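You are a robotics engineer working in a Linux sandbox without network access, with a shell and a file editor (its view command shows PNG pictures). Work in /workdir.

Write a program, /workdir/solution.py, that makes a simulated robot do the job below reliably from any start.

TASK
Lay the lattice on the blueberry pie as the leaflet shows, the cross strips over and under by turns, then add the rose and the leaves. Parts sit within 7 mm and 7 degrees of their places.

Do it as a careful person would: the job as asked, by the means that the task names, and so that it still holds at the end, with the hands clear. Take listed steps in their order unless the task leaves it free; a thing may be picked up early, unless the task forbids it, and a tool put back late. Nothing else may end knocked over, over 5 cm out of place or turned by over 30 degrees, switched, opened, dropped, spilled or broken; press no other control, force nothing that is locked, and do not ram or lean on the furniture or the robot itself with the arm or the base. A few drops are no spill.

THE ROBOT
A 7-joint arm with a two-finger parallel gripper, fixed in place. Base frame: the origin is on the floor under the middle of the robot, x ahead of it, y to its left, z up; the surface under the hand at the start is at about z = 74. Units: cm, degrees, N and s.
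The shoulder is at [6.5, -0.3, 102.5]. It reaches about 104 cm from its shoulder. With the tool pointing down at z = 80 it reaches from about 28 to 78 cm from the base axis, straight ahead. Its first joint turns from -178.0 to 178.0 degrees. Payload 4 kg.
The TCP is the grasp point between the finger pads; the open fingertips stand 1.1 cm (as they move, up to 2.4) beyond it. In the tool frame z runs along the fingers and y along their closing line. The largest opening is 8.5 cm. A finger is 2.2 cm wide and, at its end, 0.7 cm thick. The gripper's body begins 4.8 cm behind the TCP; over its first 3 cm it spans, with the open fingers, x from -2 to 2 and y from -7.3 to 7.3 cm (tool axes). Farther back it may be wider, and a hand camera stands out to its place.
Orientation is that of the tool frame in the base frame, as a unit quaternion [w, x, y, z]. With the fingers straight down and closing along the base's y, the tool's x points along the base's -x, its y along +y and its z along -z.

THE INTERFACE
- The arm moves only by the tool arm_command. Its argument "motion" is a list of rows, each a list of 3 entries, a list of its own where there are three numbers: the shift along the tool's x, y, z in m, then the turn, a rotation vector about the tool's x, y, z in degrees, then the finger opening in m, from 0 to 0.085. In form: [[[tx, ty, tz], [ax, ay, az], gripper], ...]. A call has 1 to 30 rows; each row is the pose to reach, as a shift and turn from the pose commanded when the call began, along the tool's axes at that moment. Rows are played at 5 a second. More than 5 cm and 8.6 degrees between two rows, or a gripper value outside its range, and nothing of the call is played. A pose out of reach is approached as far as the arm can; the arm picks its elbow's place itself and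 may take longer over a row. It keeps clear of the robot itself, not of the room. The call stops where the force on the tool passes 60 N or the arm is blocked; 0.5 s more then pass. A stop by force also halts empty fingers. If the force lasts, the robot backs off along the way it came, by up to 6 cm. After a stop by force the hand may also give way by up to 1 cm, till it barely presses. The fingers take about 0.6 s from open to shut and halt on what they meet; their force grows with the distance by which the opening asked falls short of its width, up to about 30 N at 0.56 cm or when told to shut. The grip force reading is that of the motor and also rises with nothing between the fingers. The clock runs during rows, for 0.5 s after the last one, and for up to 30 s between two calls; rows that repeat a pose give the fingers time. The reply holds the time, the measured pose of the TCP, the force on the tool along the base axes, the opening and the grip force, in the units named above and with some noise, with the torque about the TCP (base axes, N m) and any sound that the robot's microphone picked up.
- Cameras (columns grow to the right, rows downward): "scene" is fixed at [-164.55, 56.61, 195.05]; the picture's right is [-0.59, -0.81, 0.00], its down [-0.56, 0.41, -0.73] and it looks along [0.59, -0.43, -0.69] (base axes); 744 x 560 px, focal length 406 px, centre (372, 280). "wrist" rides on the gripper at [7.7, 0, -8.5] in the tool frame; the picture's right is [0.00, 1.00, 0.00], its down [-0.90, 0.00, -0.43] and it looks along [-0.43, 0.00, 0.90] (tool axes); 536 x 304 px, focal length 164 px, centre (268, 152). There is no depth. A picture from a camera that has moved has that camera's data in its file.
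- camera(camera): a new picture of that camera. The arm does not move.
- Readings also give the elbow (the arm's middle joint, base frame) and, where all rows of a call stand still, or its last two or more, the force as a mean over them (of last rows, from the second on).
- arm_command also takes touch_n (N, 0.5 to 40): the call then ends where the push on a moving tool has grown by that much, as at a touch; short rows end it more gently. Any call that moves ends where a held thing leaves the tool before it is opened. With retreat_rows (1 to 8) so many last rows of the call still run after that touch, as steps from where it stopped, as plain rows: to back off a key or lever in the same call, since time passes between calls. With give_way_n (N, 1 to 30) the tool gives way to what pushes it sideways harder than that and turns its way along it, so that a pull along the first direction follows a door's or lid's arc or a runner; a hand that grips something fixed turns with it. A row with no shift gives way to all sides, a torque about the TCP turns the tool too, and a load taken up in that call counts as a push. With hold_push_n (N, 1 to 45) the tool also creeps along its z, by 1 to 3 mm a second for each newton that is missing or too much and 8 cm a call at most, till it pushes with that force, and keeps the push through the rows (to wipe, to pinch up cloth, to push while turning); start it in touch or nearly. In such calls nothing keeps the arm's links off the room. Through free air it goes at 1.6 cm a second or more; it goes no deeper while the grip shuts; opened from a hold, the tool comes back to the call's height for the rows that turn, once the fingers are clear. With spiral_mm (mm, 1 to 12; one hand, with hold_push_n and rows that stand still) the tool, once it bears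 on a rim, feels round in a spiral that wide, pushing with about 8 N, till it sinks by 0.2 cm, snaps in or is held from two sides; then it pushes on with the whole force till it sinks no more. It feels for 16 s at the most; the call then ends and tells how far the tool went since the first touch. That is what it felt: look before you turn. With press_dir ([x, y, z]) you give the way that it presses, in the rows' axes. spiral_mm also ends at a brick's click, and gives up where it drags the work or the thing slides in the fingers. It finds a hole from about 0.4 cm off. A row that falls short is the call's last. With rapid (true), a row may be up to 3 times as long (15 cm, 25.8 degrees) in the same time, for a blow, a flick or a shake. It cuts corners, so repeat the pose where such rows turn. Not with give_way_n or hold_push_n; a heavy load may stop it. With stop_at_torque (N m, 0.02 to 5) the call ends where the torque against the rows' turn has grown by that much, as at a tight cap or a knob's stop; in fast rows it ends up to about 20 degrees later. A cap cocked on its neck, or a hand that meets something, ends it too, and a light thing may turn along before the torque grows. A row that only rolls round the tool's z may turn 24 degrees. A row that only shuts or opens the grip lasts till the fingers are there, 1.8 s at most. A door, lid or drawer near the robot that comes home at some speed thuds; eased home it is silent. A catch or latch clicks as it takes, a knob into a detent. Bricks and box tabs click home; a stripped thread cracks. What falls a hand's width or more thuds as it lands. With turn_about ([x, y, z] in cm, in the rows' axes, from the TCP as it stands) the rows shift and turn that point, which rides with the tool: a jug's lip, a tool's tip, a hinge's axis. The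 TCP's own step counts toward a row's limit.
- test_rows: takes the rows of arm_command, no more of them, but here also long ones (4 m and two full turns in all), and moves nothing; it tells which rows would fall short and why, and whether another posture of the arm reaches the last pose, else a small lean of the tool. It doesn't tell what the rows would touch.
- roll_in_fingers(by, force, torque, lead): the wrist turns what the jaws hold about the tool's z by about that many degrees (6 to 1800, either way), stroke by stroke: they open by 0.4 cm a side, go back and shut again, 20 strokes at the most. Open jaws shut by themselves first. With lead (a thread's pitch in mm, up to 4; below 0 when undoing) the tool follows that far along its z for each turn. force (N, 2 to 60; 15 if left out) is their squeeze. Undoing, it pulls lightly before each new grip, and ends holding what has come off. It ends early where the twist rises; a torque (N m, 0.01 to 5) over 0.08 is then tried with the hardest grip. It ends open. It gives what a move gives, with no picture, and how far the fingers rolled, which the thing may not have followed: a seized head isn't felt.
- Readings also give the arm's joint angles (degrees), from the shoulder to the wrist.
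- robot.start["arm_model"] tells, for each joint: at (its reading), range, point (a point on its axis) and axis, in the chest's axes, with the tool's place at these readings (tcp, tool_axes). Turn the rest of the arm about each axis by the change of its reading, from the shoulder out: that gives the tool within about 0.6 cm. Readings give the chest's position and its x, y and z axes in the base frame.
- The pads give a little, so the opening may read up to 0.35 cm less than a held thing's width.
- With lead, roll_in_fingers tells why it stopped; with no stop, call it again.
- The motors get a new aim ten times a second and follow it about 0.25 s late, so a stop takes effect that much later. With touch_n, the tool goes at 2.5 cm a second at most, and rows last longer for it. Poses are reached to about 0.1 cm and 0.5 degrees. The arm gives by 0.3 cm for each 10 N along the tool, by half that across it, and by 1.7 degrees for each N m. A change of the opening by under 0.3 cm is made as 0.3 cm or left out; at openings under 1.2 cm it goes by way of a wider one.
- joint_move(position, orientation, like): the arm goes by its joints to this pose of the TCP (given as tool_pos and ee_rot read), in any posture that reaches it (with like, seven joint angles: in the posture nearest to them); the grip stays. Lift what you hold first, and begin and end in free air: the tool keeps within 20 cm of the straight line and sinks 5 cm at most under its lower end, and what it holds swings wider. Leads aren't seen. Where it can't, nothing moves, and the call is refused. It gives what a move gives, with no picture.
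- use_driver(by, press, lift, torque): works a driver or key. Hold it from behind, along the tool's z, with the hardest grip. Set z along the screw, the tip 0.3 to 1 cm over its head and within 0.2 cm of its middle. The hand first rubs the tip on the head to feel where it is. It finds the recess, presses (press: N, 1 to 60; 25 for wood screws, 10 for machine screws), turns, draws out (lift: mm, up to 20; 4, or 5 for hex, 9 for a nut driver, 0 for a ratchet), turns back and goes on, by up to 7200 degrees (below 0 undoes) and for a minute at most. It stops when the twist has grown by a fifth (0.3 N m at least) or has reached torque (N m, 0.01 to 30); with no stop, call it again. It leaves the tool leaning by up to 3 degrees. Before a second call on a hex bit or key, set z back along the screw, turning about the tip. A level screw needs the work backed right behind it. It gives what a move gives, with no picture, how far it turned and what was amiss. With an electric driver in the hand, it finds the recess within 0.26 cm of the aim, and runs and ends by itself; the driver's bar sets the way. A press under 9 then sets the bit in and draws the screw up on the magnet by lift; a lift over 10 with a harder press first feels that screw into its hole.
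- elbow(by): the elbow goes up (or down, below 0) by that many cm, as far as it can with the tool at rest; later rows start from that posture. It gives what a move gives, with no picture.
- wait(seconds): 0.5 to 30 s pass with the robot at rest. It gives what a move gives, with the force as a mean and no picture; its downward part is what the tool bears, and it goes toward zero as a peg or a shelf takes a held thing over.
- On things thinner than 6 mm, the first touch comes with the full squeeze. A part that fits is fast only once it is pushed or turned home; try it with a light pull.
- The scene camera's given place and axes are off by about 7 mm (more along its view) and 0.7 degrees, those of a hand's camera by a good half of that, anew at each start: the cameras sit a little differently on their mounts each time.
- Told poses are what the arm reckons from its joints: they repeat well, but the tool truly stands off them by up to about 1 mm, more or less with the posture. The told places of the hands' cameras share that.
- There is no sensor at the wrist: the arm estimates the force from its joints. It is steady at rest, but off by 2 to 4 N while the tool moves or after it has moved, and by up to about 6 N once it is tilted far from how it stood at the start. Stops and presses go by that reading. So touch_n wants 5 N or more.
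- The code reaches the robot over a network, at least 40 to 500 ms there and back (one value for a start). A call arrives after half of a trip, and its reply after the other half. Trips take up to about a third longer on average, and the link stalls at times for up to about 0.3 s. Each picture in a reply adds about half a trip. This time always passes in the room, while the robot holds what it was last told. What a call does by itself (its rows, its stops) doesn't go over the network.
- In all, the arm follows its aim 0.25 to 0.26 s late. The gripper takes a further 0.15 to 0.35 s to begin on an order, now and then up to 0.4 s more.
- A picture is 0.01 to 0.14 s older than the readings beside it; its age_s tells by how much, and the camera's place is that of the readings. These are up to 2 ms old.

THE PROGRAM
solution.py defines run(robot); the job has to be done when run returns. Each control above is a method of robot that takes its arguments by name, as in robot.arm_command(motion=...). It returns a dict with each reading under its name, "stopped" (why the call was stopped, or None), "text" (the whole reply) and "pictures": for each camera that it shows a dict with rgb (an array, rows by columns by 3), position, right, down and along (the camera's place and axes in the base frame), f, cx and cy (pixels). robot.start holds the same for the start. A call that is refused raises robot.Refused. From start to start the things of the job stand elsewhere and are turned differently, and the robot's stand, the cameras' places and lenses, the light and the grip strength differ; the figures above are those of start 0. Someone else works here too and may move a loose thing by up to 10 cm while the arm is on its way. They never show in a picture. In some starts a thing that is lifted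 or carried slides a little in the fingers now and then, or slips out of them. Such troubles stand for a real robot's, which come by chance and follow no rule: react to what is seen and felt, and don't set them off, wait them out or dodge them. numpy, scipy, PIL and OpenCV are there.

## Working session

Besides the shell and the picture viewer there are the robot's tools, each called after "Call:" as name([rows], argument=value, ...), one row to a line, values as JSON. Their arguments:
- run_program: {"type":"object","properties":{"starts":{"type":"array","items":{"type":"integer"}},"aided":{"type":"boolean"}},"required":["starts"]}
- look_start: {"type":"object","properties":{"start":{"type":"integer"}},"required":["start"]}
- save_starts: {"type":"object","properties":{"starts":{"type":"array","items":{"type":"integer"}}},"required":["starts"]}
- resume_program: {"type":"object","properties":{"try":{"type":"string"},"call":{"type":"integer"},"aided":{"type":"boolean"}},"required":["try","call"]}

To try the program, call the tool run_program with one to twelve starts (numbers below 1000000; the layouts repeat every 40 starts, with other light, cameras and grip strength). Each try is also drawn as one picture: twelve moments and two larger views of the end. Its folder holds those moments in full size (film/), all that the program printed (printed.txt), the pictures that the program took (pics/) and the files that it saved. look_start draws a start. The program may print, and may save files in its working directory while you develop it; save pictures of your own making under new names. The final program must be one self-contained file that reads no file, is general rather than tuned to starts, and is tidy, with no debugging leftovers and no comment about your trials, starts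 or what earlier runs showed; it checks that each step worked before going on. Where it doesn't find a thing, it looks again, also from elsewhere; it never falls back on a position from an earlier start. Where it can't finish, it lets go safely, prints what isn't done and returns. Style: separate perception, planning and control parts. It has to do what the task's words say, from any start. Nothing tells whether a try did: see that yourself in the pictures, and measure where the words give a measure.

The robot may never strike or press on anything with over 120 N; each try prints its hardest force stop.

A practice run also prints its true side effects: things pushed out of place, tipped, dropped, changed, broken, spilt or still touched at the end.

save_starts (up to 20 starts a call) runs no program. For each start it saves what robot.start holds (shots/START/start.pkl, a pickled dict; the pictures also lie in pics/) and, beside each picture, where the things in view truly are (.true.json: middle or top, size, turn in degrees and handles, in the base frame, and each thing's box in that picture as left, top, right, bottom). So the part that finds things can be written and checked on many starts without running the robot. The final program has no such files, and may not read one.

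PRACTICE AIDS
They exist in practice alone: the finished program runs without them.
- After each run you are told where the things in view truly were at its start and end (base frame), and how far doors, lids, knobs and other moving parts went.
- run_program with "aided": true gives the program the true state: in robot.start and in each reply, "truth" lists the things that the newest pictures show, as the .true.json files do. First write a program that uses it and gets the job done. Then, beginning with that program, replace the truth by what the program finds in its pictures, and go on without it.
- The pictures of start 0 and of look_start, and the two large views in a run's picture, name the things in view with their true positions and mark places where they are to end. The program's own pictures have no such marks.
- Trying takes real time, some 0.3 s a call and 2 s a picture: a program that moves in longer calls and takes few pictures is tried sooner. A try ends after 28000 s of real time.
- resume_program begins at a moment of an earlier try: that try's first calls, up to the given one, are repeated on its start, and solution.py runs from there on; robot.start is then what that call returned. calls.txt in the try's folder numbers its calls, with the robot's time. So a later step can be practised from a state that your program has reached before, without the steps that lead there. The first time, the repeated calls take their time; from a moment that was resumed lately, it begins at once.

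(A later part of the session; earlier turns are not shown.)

Call:
run_program(starts=[500013,100,9022,9025,700015,9009], aided=true)

```text
start 500013: the program ran to its end; ended at 501 s after 397 calls; force stops 0; side effects: none; picture: runs/032_start500013/film.png
truly, at the start (base frame, cm): short frozen strip middle [50.2, -27.9, 75.2], turned 0.0 degrees; long frozen strip middle [50.2, -17.9, 75.2], turned 0.0 degrees; short frozen strip middle [50.2, -22.9, 75.2], turned 0.0 degrees; short frozen strip middle [45.6, 51.6, 75.2], turned -1.0 degrees; long frozen strip middle [50.3, -12.9, 75.2], turned 0.0 degrees; long frozen strip middle [50.3, -7.9, 75.2], turned 0.0 degrees; long frozen strip middle [45.5, 41.6, 75.2], turned -1.0 degrees; short frozen strip middle [45.5, 46.6, 75.2], turned -1.0 degrees; long frozen strip middle [45.4, 36.6, 75.2], turned -1.0 degrees; long frozen strip middle [45.4, 31.6, 75.2], turned -1.0 degrees; pastry leaf middle [62.3, 41.4, 75.2], turned -91.0 degrees; pastry leaf middle [62.2, 34.0, 75.2], turned -91.0 degrees; pastry leaf middle [67.1, -10.5, 75.2], turned -90.0 degrees; pastry leaf middle [67.0, -17.9, 75.2], turned -90.0 degrees; pastry leaf middle [67.0, -25.3, 75.2], turned -90.0 degrees; pastry rose middle [32.8, 16.5, 74.7], turned 33.0 degrees
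truly, at the end (base frame, cm): short frozen strip middle [60.3, 11.5, 79.5], turned 90.0 degrees; long frozen strip middle [51.5, 7.1, 80.0], turned 0.0 degrees; short frozen strip middle [51.4, 2.7, 79.0], turned 0.0 degrees; short frozen strip middle [42.8, 11.6, 79.5], turned 90.0 degrees; long frozen strip middle [55.9, 11.5, 79.5], turned 90.0 degrees; long frozen strip middle [51.6, 11.4, 79.0], turned 0.0 degrees; long frozen strip middle [51.6, 15.8, 80.0], turned 0.0 degrees; short frozen strip middle [51.5, 20.3, 79.0], turned 0.0 degrees; long frozen strip middle [47.1, 11.6, 79.5], turned 90.0 degrees; long frozen strip middle [51.6, 11.5, 79.5], turned 90.0 degrees; pastry leaf middle [51.5, 7.0, 80.5], turned -90.0 degrees; pastry leaf middle [51.5, 15.9, 80.5], turned -90.0 degrees; pastry leaf middle [58.2, 15.8, 80.5], turned -148.0 degrees; pastry leaf middle [44.9, 15.9, 80.5], turned -34.0 degrees; pastry leaf middle [44.9, 7.1, 80.5], turned 34.0 degrees; pastry leaf middle [58.2, 7.0, 80.5], turned -35.0 degrees
The lattice, the rose and the leaves are in place.
exam@11 pie@17 exam@25 search@34 exam@35 exam@44 pie@50 exam@58 pie@64 pie@70 search@75 exam@76 exam@85 search@90 exam@91 slid@97 exam@104 search@109 exam@110 exam@119 | cpu 31 pics 126

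start 100: the program ran to its end; ended at 554 s after 341 calls; force stops 0; side effects: none; picture: runs/032_start100/film.png
truly, at the start (base frame, cm): short frozen strip middle [43.3, -33.8, 75.2], turned -4.0 degrees; long frozen strip middle [43.9, -23.8, 75.2], turned -4.0 degrees; short frozen strip middle [43.6, -28.8, 75.2], turned -4.0 degrees; short frozen strip middle [39.2, 47.4, 75.2], turned -3.0 degrees; long frozen strip middle [44.3, -18.9, 75.2], turned -4.0 degrees; long frozen strip middle [44.6, -13.9, 75.2], turned -4.0 degrees; long frozen strip middle [38.8, 37.4, 75.2], turned -3.0 degrees; short frozen strip middle [39.0, 42.4, 75.2], turned -3.0 degrees; long frozen strip middle [38.6, 32.4, 75.2], turned -3.0 degrees; long frozen strip middle [38.3, 27.4, 75.2], turned -3.0 degrees; pastry leaf middle [55.9, 44.0, 75.2], turned -93.0 degrees; pastry leaf middle [55.6, 36.6, 75.2], turned -93.0 degrees; pastry leaf middle [55.2, 29.3, 75.2], turned -93.0 degrees; pastry leaf middle [61.2, -17.6, 75.2], turned -94.0 degrees; pastry leaf middle [60.7, -25.0, 75.2], turned -94.0 degrees; pastry leaf middle [60.2, -32.4, 75.2], turned -94.0 degrees
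truly, at the end (base frame, cm): short frozen strip middle [55.2, 6.5, 79.5], turned 90.0 degrees; long frozen strip middle [46.5, 2.0, 80.0], turned 0.0 degrees; short frozen strip middle [46.6, -2.3, 79.0], turned 0.0 degrees; short frozen strip middle [37.7, 6.5, 79.5], turned 90.0 degrees; long frozen strip middle [50.9, 6.5, 79.5], turned 90.0 degrees; long frozen strip middle [46.6, 6.5, 79.0], turned 0.0 degrees; long frozen strip middle [46.5, 10.9, 80.0], turned 0.0 degrees; short frozen strip middle [46.5, 15.3, 79.0], turned 0.0 degrees; long frozen strip middle [42.1, 6.4, 79.5], turned 90.0 degrees; long frozen strip middle [46.5, 6.5, 79.5], turned 90.0 degrees; pastry leaf middle [46.4, 2.1, 80.5], turned -89.0 degrees; pastry leaf middle [53.2, 2.0, 80.5], turned 145.0 degrees; pastry leaf middle [40.0, 11.0, 80.5], turned 147.0 degrees; pastry leaf middle [40.0, 2.2, 80.5], turned 34.0 degrees; pastry leaf middle [53.3, 10.9, 80.5], turned 33.0 degrees; pastry leaf middle [46.4, 11.0, 80.5], turned 91.0 degrees
The lattice, the rose and the leaves are in place.
search@8 exam@9 slid@19 exam@26 pie@32 exam@40 slid@45 search@49 exam@50 exam@59 search@64 exam@65 pie@72 pie@78 pie@88 pie@94 slid@103 | cpu 41 pics 109

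start 9022: the program ran to its end; ended at 535 s after 344 calls; force stops 0; side effects: none; picture: runs/032_start9022/film.png
truly, at the start (base frame, cm): short frozen strip middle [46.5, -29.1, 75.2], turned 1.0 degrees; long frozen strip middle [46.3, -19.1, 75.2], turned 1.0 degrees; short frozen strip middle [46.4, -24.1, 75.2], turned 1.0 degrees; short frozen strip middle [47.9, 52.5, 75.2], turned 0.0 degrees; long frozen strip middle [46.2, -14.1, 75.2], turned 1.0 degrees; long frozen strip middle [46.1, -9.1, 75.2], turned 1.0 degrees; long frozen strip middle [47.9, 42.5, 75.2], turned 0.0 degrees; short frozen strip middle [47.9, 47.5, 75.2], turned 0.0 degrees; long frozen strip middle [47.9, 37.5, 75.2], turned 0.0 degrees; long frozen strip middle [47.9, 32.5, 75.2], turned 0.0 degrees; pastry leaf middle [64.7, 49.9, 75.2], turned -90.0 degrees; pastry leaf middle [64.7, 42.5, 75.2], turned -90.0 degrees; pastry leaf middle [64.7, 35.1, 75.2], turned -90.0 degrees; pastry leaf middle [63.0, -11.3, 75.2], turned -89.0 degrees; pastry leaf middle [63.1, -18.7, 75.2], turned -89.0 degrees; pastry leaf middle [63.3, -26.1, 75.2], turned -89.0 degrees
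truly, at the end (base frame, cm): short frozen strip middle [60.4, 11.5, 79.5], turned 90.0 degrees; long frozen strip middle [51.6, 7.0, 80.0], turned 0.0 degrees; short frozen strip middle [51.6, 2.7, 79.0], turned 0.0 degrees; short frozen strip middle [42.7, 11.5, 79.5], turned 90.0 degrees; long frozen strip middle [47.1, 11.5, 79.5], turned 89.0 degrees; long frozen strip middle [51.6, 11.5, 79.0], turned 0.0 degrees; long frozen strip middle [51.5, 15.8, 80.0], turned 0.0 degrees; short frozen strip middle [51.6, 20.3, 79.0], turned 0.0 degrees; long frozen strip middle [55.9, 11.4, 79.5], turned 90.0 degrees; long frozen strip middle [51.5, 11.4, 79.5], turned 90.0 degrees; pastry leaf middle [51.6, 7.2, 80.5], turned -91.0 degrees; pastry leaf middle [51.5, 15.9, 80.5], turned -90.0 degrees; pastry leaf middle [58.2, 7.1, 80.5], turned 147.0 degrees; pastry leaf middle [45.1, 15.8, 80.5], turned -33.0 degrees; pastry leaf middle [45.0, 7.0, 80.5], turned 34.0 degrees; pastry leaf middle [58.2, 15.9, 80.5], turned 34.0 degrees
The lattice, the rose and the leaves are in place.
search@12 exam@13 search@19 exam@20 exam@29 exam@37 pie@47 slid@52 exam@63 slid@68 pie@73 search@78 exam@79 exam@88 pie@98 | cpu 33 pics 109

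start 9025: the program ran to its end; ended at 574 s after 391 calls; force stops 0; side effects: none; picture: runs/032_start9025/film.png
truly, at the start (base frame, cm): short frozen strip middle [56.2, 8.9, 75.2], turned 41.0 degrees; long frozen strip middle [49.6, 16.5, 75.2], turned 41.0 degrees; short frozen strip middle [52.9, 12.7, 75.2], turned 41.0 degrees; short frozen strip middle [-0.3, 65.9, 75.2], turned 49.0 degrees; long frozen strip middle [46.4, 20.2, 75.2], turned 41.0 degrees; long frozen strip middle [43.1, 24.0, 75.2], turned 41.0 degrees; long frozen strip middle [7.3, 59.4, 75.2], turned 49.0 degrees; short frozen strip middle [3.5, 62.6, 75.2], turned 49.0 degrees; long frozen strip middle [11.0, 56.1, 75.2], turned 49.0 degrees; long frozen strip middle [14.8, 52.9, 75.2], turned 49.0 degrees; pastry leaf middle [12.6, 76.9, 75.2], turned -41.0 degrees; pastry leaf middle [18.2, 72.1, 75.2], turned -41.0 degrees; pastry leaf middle [23.8, 67.3, 75.2], turned -41.0 degrees; pastry leaf middle [57.5, 33.0, 75.2], turned -49.0 degrees; pastry leaf middle [62.4, 27.4, 75.2], turned -49.0 degrees; pastry leaf middle [67.2, 21.8, 75.2], turned -49.0 degrees
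truly, at the end (base frame, cm): short frozen strip middle [38.1, 47.3, 79.5], turned 135.0 degrees; long frozen strip middle [34.9, 38.0, 80.0], turned 45.0 degrees; short frozen strip middle [38.0, 34.9, 79.0], turned 45.0 degrees; short frozen strip middle [25.7, 34.9, 79.5], turned 135.0 degrees; long frozen strip middle [34.8, 44.3, 79.5], turned 135.0 degrees; long frozen strip middle [31.7, 41.0, 79.0], turned 45.0 degrees; long frozen strip middle [28.8, 44.2, 80.0], turned 44.0 degrees; short frozen strip middle [25.6, 47.3, 79.0], turned 45.0 degrees; long frozen strip middle [28.7, 37.9, 79.5], turned 135.0 degrees; long frozen strip middle [31.8, 41.0, 79.5], turned 135.0 degrees; pastry leaf middle [34.9, 38.0, 80.5], turned -45.0 degrees; pastry leaf middle [28.7, 44.1, 80.5], turned -43.0 degrees; pastry leaf middle [39.7, 42.5, 80.5], turned -169.0 degrees; pastry leaf middle [24.1, 39.5, 80.5], turned 10.0 degrees; pastry leaf middle [30.3, 33.3, 80.5], turned 79.0 degrees; pastry leaf middle [33.4, 48.9, 80.5], turned 78.0 degrees
The lattice, the rose and the leaves are in place.
exam@11 search@13 exam@14 lost@20 exam@22 exam@34 exam@42 pie@48 pie@54 exam@66 exam@74 pie@80 slid@85 exam@88 slid@93 slid@101 search@105 exam@106 pie@113 slid@118 | cpu 32 pics 124

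start 700015: the program ran to its end; ended at 56 s after 32 calls; force stops 0; side effects: none; picture: runs/032_start700015/film.png
truly, at the start (base frame, cm): short frozen strip middle [60.9, 16.3, 75.2], turned 45.0 degrees; long frozen strip middle [53.9, 23.4, 75.2], turned 45.0 degrees; short frozen strip middle [57.4, 19.9, 75.2], turned 45.0 degrees; short frozen strip middle [-1.6, 72.0, 75.2], turned 49.0 degrees; long frozen strip middle [50.4, 27.0, 75.2], turned 45.0 degrees; long frozen strip middle [46.8, 30.5, 75.2], turned 45.0 degrees; long frozen strip middle [5.9, 65.4, 75.2], turned 49.0 degrees; short frozen strip middle [2.1, 68.7, 75.2], turned 49.0 degrees; long frozen strip middle [9.7, 62.1, 75.2], turned 49.0 degrees; long frozen strip middle [13.4, 58.8, 75.2], turned 49.0 degrees; pastry leaf middle [11.4, 82.9, 75.2], turned -41.0 degrees; pastry leaf middle [17.0, 78.0, 75.2], turned -41.0 degrees; pastry leaf middle [22.5, 73.1, 75.2], turned -41.0 degrees; pastry leaf middle [60.6, 40.5, 75.2], turned -45.0 degrees; pastry leaf middle [65.8, 35.2, 75.2], turned -45.0 degrees; pastry leaf middle [71.0, 30.0, 75.2], turned -45.0 degrees
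truly, at the end (base frame, cm): short frozen strip middle [60.9, 16.3, 75.2], turned 45.0 degrees; long frozen strip middle [53.9, 23.4, 75.2], turned 45.0 degrees; short frozen strip middle [57.4, 19.9, 75.2], turned 45.0 degrees; short frozen strip middle [-1.6, 72.0, 75.2], turned 49.0 degrees; long frozen strip middle [50.4, 27.0, 75.2], turned 45.0 degrees; long frozen strip middle [46.8, 30.5, 75.2], turned 45.0 degrees; long frozen strip middle [5.9, 65.4, 75.2], turned 49.0 degrees; short frozen strip middle [2.1, 68.7, 75.2], turned 49.0 degrees; long frozen strip middle [9.7, 62.1, 75.2], turned 49.0 degrees; long frozen strip middle [32.5, 48.7, 79.0], turned 45.0 degrees; pastry leaf middle [11.4, 82.9, 75.2], turned -41.0 degrees; pastry leaf middle [17.0, 78.0, 75.2], turned -41.0 degrees; pastry leaf middle [22.5, 73.1, 75.2], turned -41.0 degrees; pastry leaf middle [60.6, 40.5, 75.2], turned -45.0 degrees; pastry leaf middle [65.8, 35.2, 75.2], turned -45.0 degrees; pastry leaf middle [71.0, 30.0, 75.2], turned -45.0 degrees
Not done: bottom strip at (0.0, 0.0), bottom strip at (-8.8, 0.0), bottom strip at (8.8, 0.0), cross strip at (0.0, 0.0), cross strip at (0.0, -4.4), cross strip at (0.0, 4.4), cross strip at (0.0, -8
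exam@11 | cpu 15 pics 14

start 9009: the program ran to its end; ended at 241 s after 157 calls; force stops 0; side effects: none; picture: runs/032_start9009/film.png
truly, at the start (base frame, cm): short frozen strip middle [44.1, -24.8, 75.2], turned 2.0 degrees; long frozen strip middle [43.8, -14.8, 75.2], turned 2.0 degrees; short frozen strip middle [43.9, -19.8, 75.2], turned 2.0 degrees; short frozen strip middle [45.1, 57.6, 75.2], turned 2.0 degrees; long frozen strip middle [43.6, -9.8, 75.2], turned 2.0 degrees; long frozen strip middle [43.5, -4.8, 75.2], turned 2.0 degrees; long frozen strip middle [45.4, 47.6, 75.2], turned 2.0 degrees; short frozen strip middle [45.3, 52.6, 75.2], turned 2.0 degrees; long frozen strip middle [45.5, 42.6, 75.2], turned 2.0 degrees; long frozen strip middle [45.7, 37.6, 75.2], turned 2.0 degrees; pastry leaf middle [62.0, 55.5, 75.2], turned -88.0 degrees; pastry leaf middle [62.2, 48.1, 75.2], turned -88.0 degrees; pastry leaf middle [62.4, 40.7, 75.2], turned -88.0 degrees; pastry leaf middle [60.3, -6.9, 75.2], turned -88.0 degrees; pastry leaf middle [60.6, -14.3, 75.2], turned -88.0 degrees; pastry leaf middle [60.8, -21.7, 75.2], turned -88.0 degrees
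truly, at the end (base frame, cm): short frozen strip middle [43.5, 16.9, 79.5], turned 87.0 degrees; long frozen strip middle [43.8, -14.8, 75.2], turned 2.0 degrees; short frozen strip middle [51.7, 7.7, 79.0], turned 0.0 degrees; short frozen strip middle [60.2, 16.4, 79.5], turned 90.0 degrees; long frozen strip middle [56.0, 16.5, 79.5], turned 90.0 degrees; long frozen strip middle [43.5, -4.8, 75.2], turned 2.0 degrees; long frozen strip middle [47.2, 16.5, 79.5], turned 90.0 degrees; short frozen strip middle [51.5, 25.3, 79.0], turned 0.0 degrees; long frozen strip middle [51.5, 16.6, 79.5], turned 90.0 degrees; long frozen strip middle [51.6, 16.5, 79.0], turned 0.0 degrees; pastry leaf middle [60.3, -6.9, 75.2], turned -88.0 degrees; pastry leaf middle [60.6, -14.3, 75.2], turned -88.0 degrees; pastry leaf middle [60.8, -21.7, 75.2], turned -88.0 degrees; pastry rose middle [33.8, 9.0, 74.7], turned -174.0 degrees; blueberry pie middle [51.5, 16.5, 76.4], turned -90.0 degrees; pie leaflet middle [83.3, 11.9, 87.3], turned -97.0 degrees
Not done: cross strip at (0.0, 8.8), top strip at (-4.4, 0.0), top strip at (4.4, 0.0), rose at (0.0, 0.0), leaf at (-4.4, 0.0), leaf at (4.4, 0.0), leaf at (-4.4, -6.6), leaf at (4.4, -6.6), leaf at 
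pie@9 slid@14 slid@18 pie@23 pie@29 exam@37 slid@42 exam@49 | cpu 17 pics 52
```

```bash
cd /workdir; cat runs/032_start700015/log.txt | head -120; echo ------; cat src/f_base.py
```

```text
   spot #1 z75.5 [('sh', 57, 19, 45), ('lo', 6, 65, 48), ('lo', 10, 62, 48), ('sh', 61, 15, 45), ('lo', 50, 26, 45), ('lo', 54, 22, 45), ('lo', 13, 58, 48), ('lo', 47, 30, 45), ('sh', 3, 68, 48), ('sh', -1, 72, 48)]
   spot #1 z75.5 [('le', 66, 35, 135), ('le', 71, 30, 135), ('le', 23, 73, 135), ('le', 61, 40, 135), ('le', 12, 83, 135), ('le', 17, 78, 135), ('ro', 26, 31, 0), ('ro', 3, 91, 0)]
mount [-0.13 0.01 0.12 0.50 -0.08 -0.52] pie [31.85 48.06 78.80 134.93 0.00 0.00] stock shloloshlolololoshshlelelelelelero views 7
== bottom strip long strip 0.0 0 call 12 t 21.0
   locate #7 [13.50 58.74 75.50 48.67 0.00 0.00] sup 1.00/190 true -0.02 0.12 0.00 0.3 t0
   grasp tilt -0 twist -34 stretch 59.5 depth 0.80 open 3.8 pinch 2.11
FAULT slide -0.90
   hand #8 same | exp true -0.88 0.03 -0.02 0.3 t0 f0.5
   hand #9 same | exp true -0.90 0.01 0.01 0.1 t0 f0.8
   locate #10 [32.52 48.66 79.30 224.90 0.00 0.00] sup 1.00/148 true -0.01 -0.04 0.00 0.1 t0
   EXAMINE [32.52 48.66 79.30 224.90 0.00 0.00]
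   examine #11,12 [32.57 48.65 79.28 224.92 -0.50 -12.10] sup 1.00/252 true 0.01 -0.09 -0.00 0.1 t0
Stopped: the fingers cannot get at the long strip.
Not done: bottom strip at (0.0, 0.0), bottom strip at (-8.8, 0.0), bottom strip at (8.8, 0.0), cross strip at (0.0, 0.0), cross strip at (0.0, -4.4), cross strip at (0.0, 4.4), cross strip at (0.0, -8.8), cross strip at (0.0, 8.8), top strip at (-4.4, 0.0), top strip at (4.4, 0.0), rose at (0.0, 0.0), leaf at (-4.4, 0.0), leaf at (4.4, 0.0), leaf at (-4.4, -6.6), leaf at (4.4, -6.6), leaf at (-4.4, 6.6), leaf at (4.4, 6.6)
------
_RNG = None
def _rng(j):
    global _RNG
    if _RNG is None: _RNG = np.random.default_rng(SEED + int(round(j.pie.pose[0] / 1.7)) * 100 + abs(int(round(j.pie.pose[1] / 1.7))) + int(abs(j.arm.camera.gains[0] * 20)) * 10000)
    return _RNG
_F = dict(fault=None)
_put = Job.put_in_place
def _faulty_put(j, place, part):
    rng = _rng(j); _F.update(fault=None, job=j)
    rates = RATES['strip' if place.kind.is_strip else 'deco']
    u = rng.random()
    for name, p in rates.items():
        if u < p: _F['fault'] = name; break
        u -= p
    if _F['fault'] == 'moved' and part is not None:
        d = direction(rng.uniform(0, 360)) * rng.uniform(2, 10); part = Thing(part.kind, part.pose + np.r_[d, rng.uniform(-20, 20), 0, 0])
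        print('FAULT moved', _p(d)); _F['fault'] = None
    if _F['fault'] == 'pie':
        d = direction(rng.uniform(0, 360)) * rng.uniform(.6, 8); j.pie.pose = j.pie.pose + np.r_[d, rng.uniform(-15, 15), 0, 0]
        print('FAULT pie', _p(d)); _F['fault'] = None
    return _put(j, place, part)
Job.put_in_place = _faulty_put
_transfer = Job.transfer
def _faulty_transfer(j, place, part, *a, **k):
    if _F['fault'] == 'slide':
        by = _RNG.choice([-1, 1]) * _RNG.uniform(.5, 1.4 if part.kind.is_strip else .8); print('FAULT slide %.2f' % by); _F['fault'] = None
        part = Thing(part.kind, np.r_[to_world(part.pose, [by, 0, 0]), part.pose[3:]])
    _F['kind'] = part.kind; _F['part'] = part
    return _transfer(j, place, part, *a, **k)
Job.transfer = _faulty_transfer
_travel = Arm.travel
def _faulty_travel(arm, goal, height=TRAVEL_Z, opening=None):
    if _F['fault'] == 'drop' and sys._getframe(2).f_code.co_name == 'carry' and distance(goal.position, arm.hand.position) > 3:
        f = _RNG.uniform(*DROP_AT); h = arm.hand; _F['fault'] = None; pinch = arm.opening
        turn = goal.twist - h.twist + wrap(azimuth(goal.position) - azimuth(h.position))
        arm.move(Hand(h.position + f * (goal.position - h.position), h.heading + f * turn, h.tilt)); arm.grip(pinch + 1); arm.grip(pinch)
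        print('FAULT drop %.2f at' % f, _p(to_local(_F['job'].pie.pose, arm.hand.position)))
    return _travel(arm, goal, height, opening)
Arm.travel = _faulty_travel
_lower = Arm.lower
def _faulty_lower(arm, goal):
    if _F['fault'] == 'miss' and sys._getframe(1).f_code.co_name == 'carry':
        d = direction(_RNG.uniform(0, 360)) * _RNG.uniform(.3, .9); t = _RNG.uniform(-1, 1) * (4 if _F['kind'].is_strip else 12); _F['fault'] = None
        print('FAULT miss', _p(d), round(t, 1)); goal = Hand(goal.position + d, goal.heading + t, goal.tilt)
    return _lower(arm, goal)
Arm.lower = _faulty_lower
```

```bash
cd /workdir; cat runs/032_start9009/log.txt | tail -80; cat show.sh; cat fault.sh; cat mk.sh
```

```text
   spot #1 z75.5 [('sh', 44, -19, 3), ('lo', 45, 37, 3), ('lo', 44, -15, 3), ('sh', 45, 57, 3), ('lo', 44, -9, 3), ('lo', 45, 47, 3), ('sh', 45, -24, 3), ('lo', 44, -5, 3), ('lo', 45, 42, 3), ('sh', 45, 52, 3)]
   spot #1 z75.5 [('le', 62, 55, 90), ('le', 62, 48, 90), ('le', 62, 41, 90), ('ro', 34, 9, 0), ('le', 60, -7, 90), ('le', 61, -14, 90), ('le', 61, -22, 90), ('le', 62, 68, 90)]
mount [0.05 0.40 -0.30 0.35 -0.13 0.38] pie [51.53 16.46 78.80 90.05 0.00 0.00] stock shloloshloloshloshlelelerolelele views 7
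FAULT pie [-1.33 -2.78 0.00]
== bottom strip long strip 0.0 0 call 12 t 26.2
   locate #7 [45.71 37.61 75.50 1.66 0.00 0.00] sup 1.00/190 true -0.01 -0.01 0.00 0.3 t0
   grasp tilt -0 twist -42 stretch 55.0 depth 0.80 open 3.8 pinch 2.11
   hand #8 same | exp true 0.02 0.03 -0.05 0.3 t0 f0.6
   PIE MOVED [51.56 16.46 78.80 90.12 0.00 0.00]
   hand #11 same | exp true 0.07 -0.01 -0.02 0.3 t0 f0.9
   locate #12 [51.50 16.44 79.30 180.50 0.00 0.00] sup 1.00/150 true -0.10 -0.06 0.00 -0.5 t0
   DONE true -0.04 -0.04 0.00 -0.1 t0
== bottom strip short strip -8.8 0 call 30 t 63.9
   locate #13 [43.85 -19.85 75.50 1.83 0.00 0.00] sup 1.00/146 true 0.05 0.05 0.00 0.2 t0
   grasp tilt -0 twist 30 stretch 43.1 depth 0.80 open 3.8 pinch 2.11
FAULT slide -1.04
   hand #14 SLID [1.06 -0.03 0.00 -0.13 0.00 0.00] | exp true -1.12 0.04 -0.02 0.2 t0 f0.9
   hand #15 same | exp true -0.07 -0.09 -0.01 -0.2 t0 f0.9
   locate #16 [51.60 7.76 79.30 179.99 0.00 0.00] sup 1.00/76 true -0.10 0.06 0.00 0.0 t0
   DONE true -0.12 -0.04 0.00 -0.1 t0
== bottom strip short strip 8.8 0 call 44 t 82.5
   locate #17 [45.17 52.60 75.50 1.70 0.00 0.00] sup 1.00/146 true 0.13 -0.01 0.00 0.3 t0
   grasp tilt -0 twist -52 stretch 65.8 depth 0.80 open 3.8 pinch 2.11
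FAULT slide -0.55
   hand #18 SLID [0.62 -0.09 0.00 0.20 0.00 0.00] | exp true -0.63 0.03 0.01 0.3 t0 f0.7
   hand #19 same | exp true -0.04 -0.03 -0.00 -0.2 t0 f0.3
   locate #20 [51.51 25.28 79.30 180.26 0.00 0.00] sup 0.99/77 true 0.01 -0.02 0.00 -0.3 t0
   DONE true 0.04 -0.04 0.00 -0.1 t0
FAULT pie [-2.41 3.15 0.00]
== cross strip long strip 0 0.0 call 58 t 101.2
   locate #21 [45.51 42.62 75.50 1.69 0.00 0.00] sup 1.00/190 true -0.01 -0.02 0.00 0.3 t0
   grasp tilt -0 twist -45 stretch 58.4 depth 0.80 open 3.8 pinch 2.11
   hand #22 same | exp true -0.08 0.04 0.02 0.3 t0 f0.9
   PIE MOVED [51.53 16.46 78.80 90.09 0.00 0.00]
   hand #25 same | exp true -0.09 -0.02 0.02 -0.0 t1 f1.3
   locate #26 [51.53 16.52 79.80 90.06 0.00 0.00] sup 1.00/84 true 0.08 0.03 0.00 -0.1 t0
   DONE true 0.14 0.03 0.00 -0.1 t0
FAULT pie [-1.86 -2.56 0.00]
== cross strip long strip 0 -4.4 call 76 t 127.6
   locate #27 [43.56 -9.86 75.50 1.80 0.00 0.00] sup 1.00/190 true 0.04 0.06 0.00 0.2 t0
   grasp tilt -0 twist 17 stretch 39.2 depth 0.80 open 3.8 pinch 2.11
   hand #28 same | exp true -0.11 -0.05 -0.01 0.3 t0 f1.0
   PIE MOVED [51.55 16.46 78.80 90.08 0.00 0.00]
   hand #31 same | exp true -0.03 0.00 0.03 -0.1 t0 f0.5
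   locate #32 [55.99 16.42 79.80 90.13 0.00 0.00] sup 1.00/92 true 0.08 -0.01 0.00 -0.1 t0
   DONE true 0.03 -0.05 0.00 -0.1 t0
== cross strip long strip 0 4.4 call 94 t 156.5
   locate #33 [45.40 47.59 75.50 1.70 0.00 0.00] sup 1.00/190 true 0.00 0.01 0.00 0.3 t0
   grasp tilt -0 twist -49 stretch 62.0 depth 0.80 open 3.8 pinch 2.11
FAULT slide -1.29
   hand #34 same | exp true -1.36 0.06 0.01 -0.6 t0 f0.4
   hand #35 same | exp true -1.29 -0.03 0.04 -0.2 t0 f0.3
   locate #36 [47.14 17.61 79.80 89.75 0.00 0.00] sup 0.99/97 true 0.19 0.04 0.00 0.2 t0
   EXAMINE [47.14 17.61 79.80 89.75 0.00 0.00]
   examine #37,38 [47.16 17.77 79.86 89.77 1.05 10.10] sup 1.00/163 true 0.03 0.05 -0.06 0.2 t0
   grasp tilt 1 twist 65 stretch 51.7 depth 0.61 open 3.0 pinch 2.11
   hand #39 same | exp true -0.01 0.00 -0.10 -0.2 t10 f0.6
   locate #40 [47.25 16.43 79.80 90.22 0.00 0.00] sup 1.00/91 true 0.07 0.05 0.00 -0.2 t0
   DONE true 0.05 -0.05 0.00 -0.1 t0
== cross strip short strip 0 -8.8 call 123 t 194.4
   locate #41 [45.02 57.57 75.50 1.75 0.00 0.00] sup 1.00/146 true 0.08 0.03 0.00 0.2 t0
   grasp tilt -0 twist -54 stretch 69.8 depth 0.80 open 3.8 pinch 2.11
FAULT slide 1.36
   hand #42 SLID [-1.26 -0.15 0.00 -0.02 0.00 0.00] | exp true 1.28 0.05 -0.05 0.2 t0 f1.2
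   hand #43 same | exp true -0.03 -0.07 0.01 -0.0 t1 f0.6
   locate #44 [60.23 16.41 79.80 89.98 0.00 0.00] sup 0.97/62 true -0.01 0.03 0.00 0.0 t0
   DONE true -0.07 0.15 0.00 -0.1 t0
== cross strip short strip 0 8.8 call 137 t 214.8
   locate #45 [43.99 -24.87 75.50 1.79 0.00 0.00] sup 1.00/146 true 0.12 0.07 0.00 0.2 t0
   grasp tilt -0 twist 35 stretch 45.7 depth 0.80 open 3.8 pinch 2.11
   hand #46 same | exp true -0.10 -0.08 -0.00 0.3 t0 f0.5
   hand #47 same | exp true -0.09 -0.02 0.08 -0.1 t0 f0.7
FAULT miss [0.80 0.31 0.00] -3.3
   locate #48 [43.56 16.78 79.80 86.71 0.00 0.00] sup 1.00/67 true 0.12 0.07 0.00 0.3 t0
   EXAMINE [43.56 16.78 79.80 86.71 0.00 0.00]
   examine #49,50 [43.60 16.80 79.54 86.79 0.17 19.28] sup 0.93/86 true 0.10 0.18 0.21 0.2 t0
Stopped: the fingers cannot get at the short strip.
Not done: cross strip at (0.0, 8.8), top strip at (-4.4, 0.0), top strip at (4.4, 0.0), rose at (0.0, 0.0), leaf at (-4.4, 0.0), leaf at (4.4, 0.0), leaf at (-4.4, -6.6), leaf at (4.4, -6.6), leaf at (-4.4, 6.6), leaf at (4.4, 6.6)
awk '/^==/{if(b~/FAULT|LOST|SLID|STOP/)printf "%s",b; b=""} {b=b $0 "\n"} END{printf "%s",b}' runs/$1/log.txt | grep -v 'spot #' | grep -v '^   EXAMINE' | grep -v '^   make_room' | grep -v 'same |' | grep -v '^   locate' | sed -E 's/ 0\.00\]/]/; s/^   //; s/stopped in row.*commanded pos//; s/twist.*stretch [0-9.]+ //' | cut -c1-125
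# usage: sh fault.sh 'SEED=..; DROP_AT=..; RATES=..'
(echo "$1"; cat src/f_base.py) > src/f_now.py && sh mk.sh src/f_now.py
# usage: sh mk.sh [fault-file]   (practice build)
cat src/a_head.py src/b_perc.py src/c_plan.py src/d_ctl.py > perc.py
cat perc.py src/e_job.py > job.py
python3 - "$1" <<'P'
import sys
h=open('src/z_dev.py').read().replace('#FAULTS',open(sys.argv[1]).read() if sys.argv[1] else '')
open('solution.py','w').write(open('job.py').read()+h)
P
python3 -c "import solution"
```

```bash
cd /workdir; cat src/a_head.py src/c_plan.py
```

```text
"""Lay a lattice, a rose and six leaves on the blueberry pie, as its leaflet shows.

Lengths are in cm and angles in degrees, in the robot's base frame unless noted. The pose of a
thing is [x, y, z, yaw, pitch, roll], taken at the middle of its top face, x along its length.
"""
import copy
import itertools
from dataclasses import dataclass, field, replace

import cv2
import numpy as np
from scipy.ndimage import gaussian_filter1d
from scipy.spatial.transform import Rotation

# ======================================================================================
# Geometry of the workplace, the things and the hand
# ======================================================================================

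TABLE_Z = 74.0
PLATE_Z = TABLE_Z + 0.3       # the racks' base plates
RAIL_Z = TABLE_Z + 1.0        # their rails, on which strips and leaves wait
CRUST_Z = TABLE_Z + 4.8
HANDLE_Z = TABLE_Z + 4.04
CRUST_RADIUS = 12.76
FILLING_RADIUS = 10.9
LEAFLET_BACK = 17.5           # the leaflet begins this far behind the pie's middle
LEAFLET_HALF_WIDTH = 32.0
SHOULDER = np.array([6.0, 0.0, 102.5])
UP = np.array([0.0, 0.0, 1.0])


def wrap(angle, period=360.0):
    return (angle + period / 2) % period - period / 2


def direction(angle):
    return np.array([np.cos(np.radians(angle)), np.sin(np.radians(angle)), 0.0])


def direction_grid(angles):
    return np.stack([np.cos(np.radians(angles)), np.sin(np.radians(angles))], axis=-1)


def distance(a, b):
    """Level distance between two points or poses."""
    return np.hypot(a[0] - b[0], a[1] - b[1])


def azimuth(point):
    return np.degrees(np.arctan2(point[1] - SHOULDER[1], point[0] - SHOULDER[0]))


def axes_of(pose):
    return Rotation.from_euler("ZYX", pose[3:], degrees=True).as_matrix()


def pose_of(position, axes):
    return np.r_[position, Rotation.from_matrix(axes).as_euler("ZYX", degrees=True)]


def flat_pose(x, y, z, yaw):
    return np.array([x, y, z, yaw, 0.0, 0.0])


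def to_world(pose, points):
    return np.asarray(points) @ axes_of(pose).T + pose[:3]


def to_local(pose, points):
    return (np.asarray(points) - pose[:3]) @ axes_of(pose)


def slid(pose, by):
    """The pose after a shift along the thing's own length."""
    return np.r_[to_world(pose, [by, 0, 0]), pose[3:]]


def fingertip_reach(opening):
    """How far the fingertips stand beyond the TCP; they swing on an arc as the jaws shut."""
    return np.interp(opening, [0.0, 1.0, 2.2, 3.6, 5.0, 6.5, 8.5], [2.4, 2.42, 2.39, 2.29, 2.09, 1.76, 1.1])


def hand_boxes(opening):
    """Corners of the boxes that enclose the fingers, their links and the palm, in the tool's axes."""
    tip, half = fingertip_reach(opening), opening / 2
    boxes = [(1.1, half, half + 0.8, tip - 1.5, tip),
             (1.3, half, half + 1.6, tip - 4.6, tip - 1.3),
             (1.7, half, half + 2.4, tip - 6.0, tip - 3.8),
             (1.2, half, half + 3.9, tip - 6.5, tip - 4.0),
             (2.0, max(half - 0.5, 0.9), 7.5, -6.5, tip - 5.8),
             (2.0, 0.0, 3.0, -7.0, -5.1)]
    return np.array([[[a, side * b, c] for a in (-x, x) for b in (y0, y1) for c in (z0, z1)]
                     for x, y0, y1, z0, z1 in boxes for side in (1, -1)])


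@dataclass(frozen=True, eq=False)
class Rim:
    """A run of edge points on a thing's top face, with their outward normals."""
    points: np.ndarray
    normals: np.ndarray
    colour: str               # the colour channel that falls across this edge
    wall: float               # height of the side face under it
    wall_shows: bool = False  # whether that face has the top's colour in this channel


def make_rim(xy, normals, colour, wall, z=0.0, wall_shows=False):
    xy, normals = np.asarray(xy, float), np.broadcast_to(np.asarray(normals, float), np.shape(xy))
    return Rim(np.c_[xy, np.full(len(xy), z)], np.c_[normals, np.zeros(len(xy))], colour, wall, wall_shows)


def straight_rim(a, b, colour, wall, z=0.0, spacing=0.27):
    """Edge from a to b, going counter-clockwise round the thing."""
    a, b = np.array(a, float), np.array(b, float)
    length = np.linalg.norm(b - a)
    return make_rim(np.linspace(a, b, int(length / spacing) + 1), np.array([b[1] - a[1], a[0] - b[0]]) / length,
                    colour, wall, z)


@dataclass(frozen=True, eq=False)
class Kind:
    name: str
    length: float
    width: float
    height: float
    colour: str
    rims: tuple
    contour: np.ndarray

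    @property
    def is_strip(self):
        return self.length > 10

    @property
    def is_round(self):
        return self.length == self.width


def strip_kind(name, length):
    x, y = length / 2, 1.07
    rims = (straight_rim((0.3 - x, -y), (x - 0.3, -y), "dough", 0.5),
            straight_rim((x - 0.3, y), (0.3 - x, y), "dough", 0.5),
            straight_rim((x, -0.75), (x, 0.75), "dough", 0.5, spacing=0.16),
            straight_rim((-x, 0.75), (-x, -0.75), "dough", 0.5, spacing=0.16))
    return Kind(name, length, 2.2, 0.5, "dough", rims, np.array([[x, y, 0], [-x, y, 0], [-x, -y, 0], [x, -y, 0]]))


def leaf_kind():
    x = np.linspace(-1.95, 1.95, 28)
    y, normals = 1.17 * (1 - (x / 2.1) ** 2), direction_grid(90 - np.degrees(np.arctan(2.34 * x / 2.1 ** 2)))
    rims = tuple(make_rim(np.c_[x, y] * side, normals * side, "glaze", 0.5, wall_shows=True) for side in (1, -1))
    return Kind("leaf", 4.2, 2.4, 0.5, "glaze", rims, np.vstack([rim.points for rim in rims]))


def rose_kind():
    normals = direction_grid(np.arange(0, 360, 8))
    rim = make_rim(1.45 * normals, normals, "glaze", 1.0, z=-0.1, wall_shows=True)
    return Kind("rose", 3.0, 3.0, 1.4, "glaze", (rim,), rim.points)


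def pie_kind():
    """The crimped edge of the crust, then the three edges of each handle; x runs through the handles."""
    angles = np.arange(0, 360, 1.43)
    crimp = np.radians(36 * angles)
    radius, slope = CRUST_RADIUS - 0.15 * np.cos(crimp), np.degrees(np.arctan(0.36 * np.sin(crimp)))
    rims = [make_rim(radius[:, None] * direction_grid(angles), direction_grid(angles - slope), "dough", 0.1, -0.27)]
    for s in (1, -1):
        for a, b, spacing in (((13.5, -3.52), (14.8, -3.07), 0.1), ((14.8, 3.07), (13.5, 3.52), 0.1),
                              ((15.72, -1.8), (15.72, 1.8), 0.25)):
            rims.append(straight_rim(s * np.array(a), s * np.array(b), "teal", 0.2, HANDLE_Z - CRUST_Z, spacing))
    return Kind("pie", 31.6, 26.2, 4.8, "dough", tuple(rims), rims[0].points[::8])


LONG, SHORT = strip_kind("long strip", 23.5), strip_kind("short strip", 17.5)
LEAF, ROSE, PIE = leaf_kind(), rose_kind(), pie_kind()


@dataclass(eq=False)
class Thing:
    kind: Kind
    pose: np.ndarray

    def blocks(self, margin):
        """Convex sets of points that together enclose the thing's pastry, grown by the margin."""
        if self.kind is PIE:
            ring = [radius * direction(angle) for angle in range(0, 361, 10)
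                    for radius in (FILLING_RADIUS - margin, CRUST_RADIUS + margin)]
            return [to_world(self.pose, ring[k:k + 4]) for k in range(0, 72, 2)]
        outline = self.kind.contour * [1 + 2 * margin / self.kind.length, 1 + 2 * margin / self.kind.width, 0]
        return [to_world(self.pose, np.vstack([outline, outline - self.kind.height * UP]))]

    def top_under(self, points, margin):
        """Height of the thing's top below each point, and 0 beside it."""
        x, y, z = to_local(self.pose, np.c_[points[:, :2], np.full(len(points), self.pose[2])]).T
        over = (np.abs(x) < self.kind.length / 2 + margin) & (np.abs(y) < self.kind.width / 2 + margin)
        if self.kind is PIE:
            radius = np.hypot(x, y) - margin
            dish = (radius < self.kind.width / 2) | over & (np.abs(y) < 4)
            return np.select([radius < CRUST_RADIUS + 0.15, dish], [CRUST_Z, HANDLE_Z])
        return over * (self.pose[2] - z)


def ground_under(points, things, floor, margin):
    """Height of the highest thing, or else of the floor, below each point."""
    return np.max([np.full(len(points), floor)] + [thing.top_under(points, margin) for thing in things], axis=0)


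# ======================================================================================
# Planning
# ======================================================================================

@dataclass(frozen=True, eq=False)
class Place:
    """Where a part belongs, in the pie's axes; layer counts the strips that lie under it."""
    name: str
    kind: Kind
    x: float
    y: float
    yaw: float
    layer: int

    def pose(self, pie):
        middle = to_world(pie, [self.x, self.y, 0.5 * self.layer + self.kind.height])
        return flat_pose(*middle, pie[3] + self.yaw)

    def is_met(self, pose, pie, slack=1.0):
        """Whether a part at that pose sits well within the 7 mm and 7 degrees that are allowed."""
        target = self.pose(pie)
        turn = 0 if self.kind.is_round else abs(wrap(pose[3] - target[3], 180))
        return (distance(pose, target) < 0.42 * slack and abs(pose[2] - target[2]) < 0.5 * slack
                and turn < (2.2 if self.kind.is_strip else 4.3) * slack)


def leaflet_places():
    """The leaflet's steps 2 to 6: the cross strips lie over three strips and under the two between them."""
    pitch = 4.4
    places = [Place("bottom strip", SHORT if i else LONG, i * pitch, 0, 90, 0) for i in (0, -2, 2)]
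    places += [Place("cross strip", SHORT if abs(i) == 2 else LONG, 0, i * pitch, 0, 1) for i in (0, -1, 1, -2, 2)]
    places += [Place("top strip", LONG, i * pitch, 0, 90, 2) for i in (-1, 1)]
    places += [Place("rose", ROSE, 0, 0, 0, 2)]
    places += [Place("leaf", LEAF, i * pitch, j * pitch, np.degrees(np.arctan2(j, i)), 3)
               for j in (0, -1.5, 1.5) for i in (-1, 1)]
    return places


@dataclass(frozen=True, eq=False)
class Hand:
    """A pose of the tool: the camera looks toward heading, tilt swings the fingers that way and roll aside."""
    position: np.ndarray
    heading: float
    tilt: float = 0.0
    roll: float = 0.0

    @staticmethod
    def with_axes(position, axes):
        heading, pitch, roll = pose_of(position, axes * [-1, 1, -1])[3:]
        return Hand(position, heading, -pitch, roll)

    @property
    def axes(self):
        return axes_of([*self.position, self.heading, -self.tilt, self.roll]) * [-1, 1, -1]

    @property
    def twist(self):
        """Turn of the wrist from the middle of its range, where the camera looks back at the robot."""
        return wrap(self.heading - azimuth(self.position) - 180)

    @property
    def stretch(self):
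        """Distance from the shoulder to the wrist."""
        return np.linalg.norm(self.position - 31.0 * self.axes[:, 2] - SHOULDER)

    def at_arms_length(self):
        return 25.0 < self.stretch < 72.8

    def in_reach(self):
        return self.at_arms_length() and abs(self.twist) < 130

    def shifted(self, by):
        return replace(self, position=self.position + by)

    def at_height(self, z):
        return self.shifted((z - self.position[2]) * UP)

    def lack_of_room(self, openings, obstacles, floor, margin=0.35):
        """How far the hand has to rise for its fingers to work clear of the obstacles and the floor."""
        points = np.concatenate([hand_boxes(opening) for opening in openings])
        points = np.concatenate([points, (points[:, :4] + points[:, 4:]) / 2], axis=1).reshape(-1, 3)
        points = points @ self.axes.T + self.position
        return max(0.0, np.max(ground_under(points, obstacles, floor, margin) + TIP_CLEARANCE - points[:, 2]))

    def pose_in_hand(self, pose):
        return pose_of((pose[:3] - self.position) @ self.axes, self.axes.T @ axes_of(pose))

    def pose_in_world(self, pose):
        return pose_of(self.axes @ pose[:3] + self.position, self.axes @ axes_of(pose))


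def facing(pose, heading):
    """The same thing, described so that its x points within a quarter turn of that heading."""
    if abs(wrap(pose[3] - heading)) <= 90:
        return pose
    return pose_of(pose[:3], axes_of(pose) * [-1, -1, 1])


TIP_CLEARANCE = 0.07  # between the fingertips and whatever lies under them
CARRY = 2.5           # height of a carried part over its place
RELEASE = 0.9         # by how much the fingers open beyond a part's width to let it go
APPROACH = 1.6        # and to come down round it
TRAVEL_Z = 86.0       # the empty hand clears the finished pie at this height


def hover(kind, hand):
    """The pose over a grasp from which the camera sees the whole part."""
    return hand.shifted((8.5 if kind.is_strip else 5.5) * UP)


@dataclass(frozen=True, eq=False)
class Grasp:
    hand: Hand
    opening: float  # on the way down
    pinch: float    # holds the part with about a newton; a narrower one would dent or break it
    depth: float    # of the fingertips under the part's top


def pinching_hand(kind, pose, skew, lean, offset, depth):
    """The hand whose pads meet the part's sides that far from its middle, the fingertips that deep."""
    slant, touch = np.radians(abs(lean)), depth - 0.35 * min(kind.height, depth)
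    corner = (min(touch / max(np.tan(slant), 1e-6), 2.2 * np.cos(slant)) - touch * np.tan(slant)) / 2
    hand, side = Hand.with_axes(np.zeros(3), axes_of(pose) @ Hand(np.zeros(3), skew, lean).axes), 1 if lean > 0 else -1
    low_corner = to_world(pose, [-side * corner - offset, 0, -depth])
    return hand.shifted(low_corner - hand.axes @ [1.1 * side, 0, fingertip_reach(kind.width)])


def floor_under(part):
    return PLATE_Z if part.pose[2] - part.kind.height > TABLE_Z + 0.2 else TABLE_Z


def grasps(part, obstacles, offsets=(0.0,)):
    """Ways to pinch a part across its width at these distances from its middle, the best first.

    Parts hold best at their middle and with the fingertips past their underside. Far and very near ones
    need a leaning hand."""
    kind, options = part.kind, []
    depth = max(0.8, kind.height - 0.25)
    yaws = azimuth(part.pose) + np.arange(0, 360, 15) if kind.is_round else (part.pose[3], part.pose[3] + 180)
    leans = sorted(range(-60, 16, 3), key=abs)
    skews = (0, -8, 8, -15, 15) if kind is LEAF else (0,)
    for yaw, skew, offset in itertools.product(yaws, skews, offsets):
        pose = flat_pose(*part.pose[:3], yaw) if kind.is_round else facing(part.pose, yaw)
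        hands = (pinching_hand(kind, pose, skew, lean, offset, depth) for lean in leans)
        hand = next((hand for hand in hands if hand.at_arms_length() and hover(kind, hand).at_arms_length()), None)
        if hand is None or not hand.in_reach():
            continue
        pinch = kind.width - (0.1 if kind.is_round else 0.09) + kind.width * (1 - np.cos(np.radians(skew)))
        for play in (APPROACH, 0.8, 0.45):
            rise = hand.lack_of_room((pinch, kind.width + play), obstacles, floor_under(part), margin=play / 4)
            if depth - rise > 0.25:
                cost = (abs(hand.tilt) + 2.5 * abs(skew) + 0.05 * abs(hand.twist) + 80 * abs(offset) / kind.length
                        + 30 * rise + 3 / play)
                options.append((cost, Grasp(hand.shifted(rise * UP), kind.width + play, pinch, depth - rise)))
    return [grasp for _, grasp in sorted(options, key=lambda option: option[0])]


def held_pose(kind, pose, hand):
    """Pose of a part in the tool's axes once that hand has taken it and its pads have squared it up."""
    pose = flat_pose(*pose[:3], hand.heading) if kind.is_round else facing(pose, hand.heading)
    return hand.pose_in_hand(np.r_[pose[:5], hand.roll])


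def laying_hand(kind, held, target, obstacles):
    """The hand that sets a part, held at that pose in the tool's axes, over its target; or None."""
    length = axes_of(held)[:, 0]
    tilt = -np.degrees(np.arctan2(-length[2], -length[0]))
    askew = Hand(np.zeros(3), 0, tilt).pose_in_world(held)[3]
    yaws = azimuth(target) + np.arange(0, 360, 15) if kind.is_round else (target[3], target[3] + 180)
    hands = [Hand(np.zeros(3), yaw - askew, tilt) for yaw in yaws]
    hands = [hand.shifted(target[:3] + 0.06 * UP - hand.axes @ held[:3]) for hand in hands]
    hands = [hand for hand in hands if hand.in_reach() and hover(kind, hand).in_reach()]
    if not hands:
        return None
    hand = min(hands, key=lambda hand: abs(hand.twist))
    return hand.shifted(hand.lack_of_room((kind.width, kind.width + RELEASE), obstacles, TABLE_Z) * UP)


def plan_grasp(part, target, obstacles):
    """The best grasp from which the part can also be laid on its target, or None.

    Where there is no room to follow a part's roll, the hand follows half of it."""
    kind = part.kind
    offsets = (0.0,) if kind.is_round else (0.0, -0.7, 0.7) + (-1.3, 1.3) * kind.is_strip
    for share in (1.0, 0.5) if part.pose[5] else (1.0,):
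        for grasp in grasps(Thing(kind, part.pose * [1, 1, 1, 1, 1, share]), obstacles, offsets):
            if laying_hand(kind, held_pose(kind, part.pose, grasp.hand), target, obstacles) is not None:
                return grasp
    return None


def settled(strip, shift, obstacles):
    """A strip after a level shift, resting on whatever is under it there; None if it would lean on an edge."""
    pose = flat_pose(*strip.pose[:3] + shift, strip.pose[3])
    floor = min(RAIL_Z, strip.pose[2] - strip.kind.height)
    spine = np.linspace(-0.5, 0.5, 25)[:, None] * [strip.kind.length, 0, 0]
    left, middle, right = (ground_under(to_world(pose, spine + [0, y, 0]), obstacles, floor, -0.3).max()
                           for y in (1.4, 0.0, -1.4))
    pose[2] = middle + strip.kind.height
    return Thing(strip.kind, pose) if max(left, right) < middle + 0.15 else None


def plan_shove(strip, target, obstacles):
    """For a strip that is hemmed in at its middle: a hold nearer an end, and the least sideways shift
    after which it can be grasped; or None."""
    holds = grasps(strip, obstacles, np.linspace(-0.5, 0.5, 21) * (strip.kind.length - 0.6))
    for way, side in itertools.product(np.arange(0.6, 4.5, 0.2), (1, -1)):
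        shift = way * side * direction(strip.pose[3] + 90)
        moved = settled(strip, shift, obstacles)
        if moved and moved.pose[2] < strip.pose[2] + 0.3 and plan_grasp(moved, target, obstacles):
            for hold in holds:
                if hold.hand.shifted(shift).lack_of_room((hold.opening,), obstacles, floor_under(strip), 0.1) < 0.05:
                    return hold, shift
    return None


def within_reach(hand):
    """That pose, moved level toward or away from the robot till the arm has room for it."""
    inward = -direction(azimuth(hand.position))
    for _ in range(40):
        if hand.stretch >= 70:
            hand = hand.shifted(inward)
        elif distance(hand.position, SHOULDER) < 28:
            hand = hand.shifted(-inward)
    return hand


def viewpoint(point, heading, height, tilt=0.0):
    """A hand at that height from which the point is in view."""
    return within_reach(Hand(np.array([point[0], point[1], height]), heading, tilt))


def looking_hand(part, obstacles):
    """A pose for a close look at a part, over the grasp that it would get if nothing were in the way."""
    options = grasps(Thing(part.kind, flat_pose(*part.pose[:4])), [])
    if not options:
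        return viewpoint(part.pose, azimuth(part.pose) + 180, TRAVEL_Z + 4, -30)
    hand = hover(part.kind, options[0].hand)
    return hand.shifted(hand.shifted(-2 * UP).lack_of_room((options[0].opening,), obstacles, TABLE_Z) * UP)


def side_step(hand):
    """A second pose beside a looking one, to judge heights by."""
    beside = [hand.shifted(6 * side * hand.axes[:, 1]).at_height(max(hand.position[2], TRAVEL_Z)) for side in (1, -1)]
    other = min(beside, key=lambda other: abs(other.stretch - 50))
    return other if other.in_reach() else within_reach(other)


def overview(pie):
    """The pose from which the pie and both racks are in view."""
    return viewpoint(to_world(pie, [0, 2, 0]), pie[3] + 90, 106)


def pie_viewpoints(pie):
    return [viewpoint(pie, pie[3] + turn, z, tilt) for turn, z, tilt in ((0, 90, -12), (90, 88, 0), (180, 90, -12))]


def rack_viewpoints(pie):
    """Poses far apart, which show how the camera is turned about the tool's axis."""
    return [viewpoint(to_world(pie, [x, 2, 0]), pie[3] + 90, 89) for x in (22, -22)]


def lookouts(pie, hint):
    """Poses from which to search for a part: the overview, then closer ones, the nearest to the hint first."""
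    spots = [hint[:3]] + sorted((to_world(pie, [x, 2, 0]) for x in (0, -17, 17, -34, 34)),
                                key=lambda spot: distance(spot, hint))
    return [overview(pie)] + [viewpoint(spot, azimuth(spot) + 180 + turn, 92, -12)
                              for k, spot in enumerate(spots) for turn in ((0, 70, -70) if k < 2 else (0,))]
```

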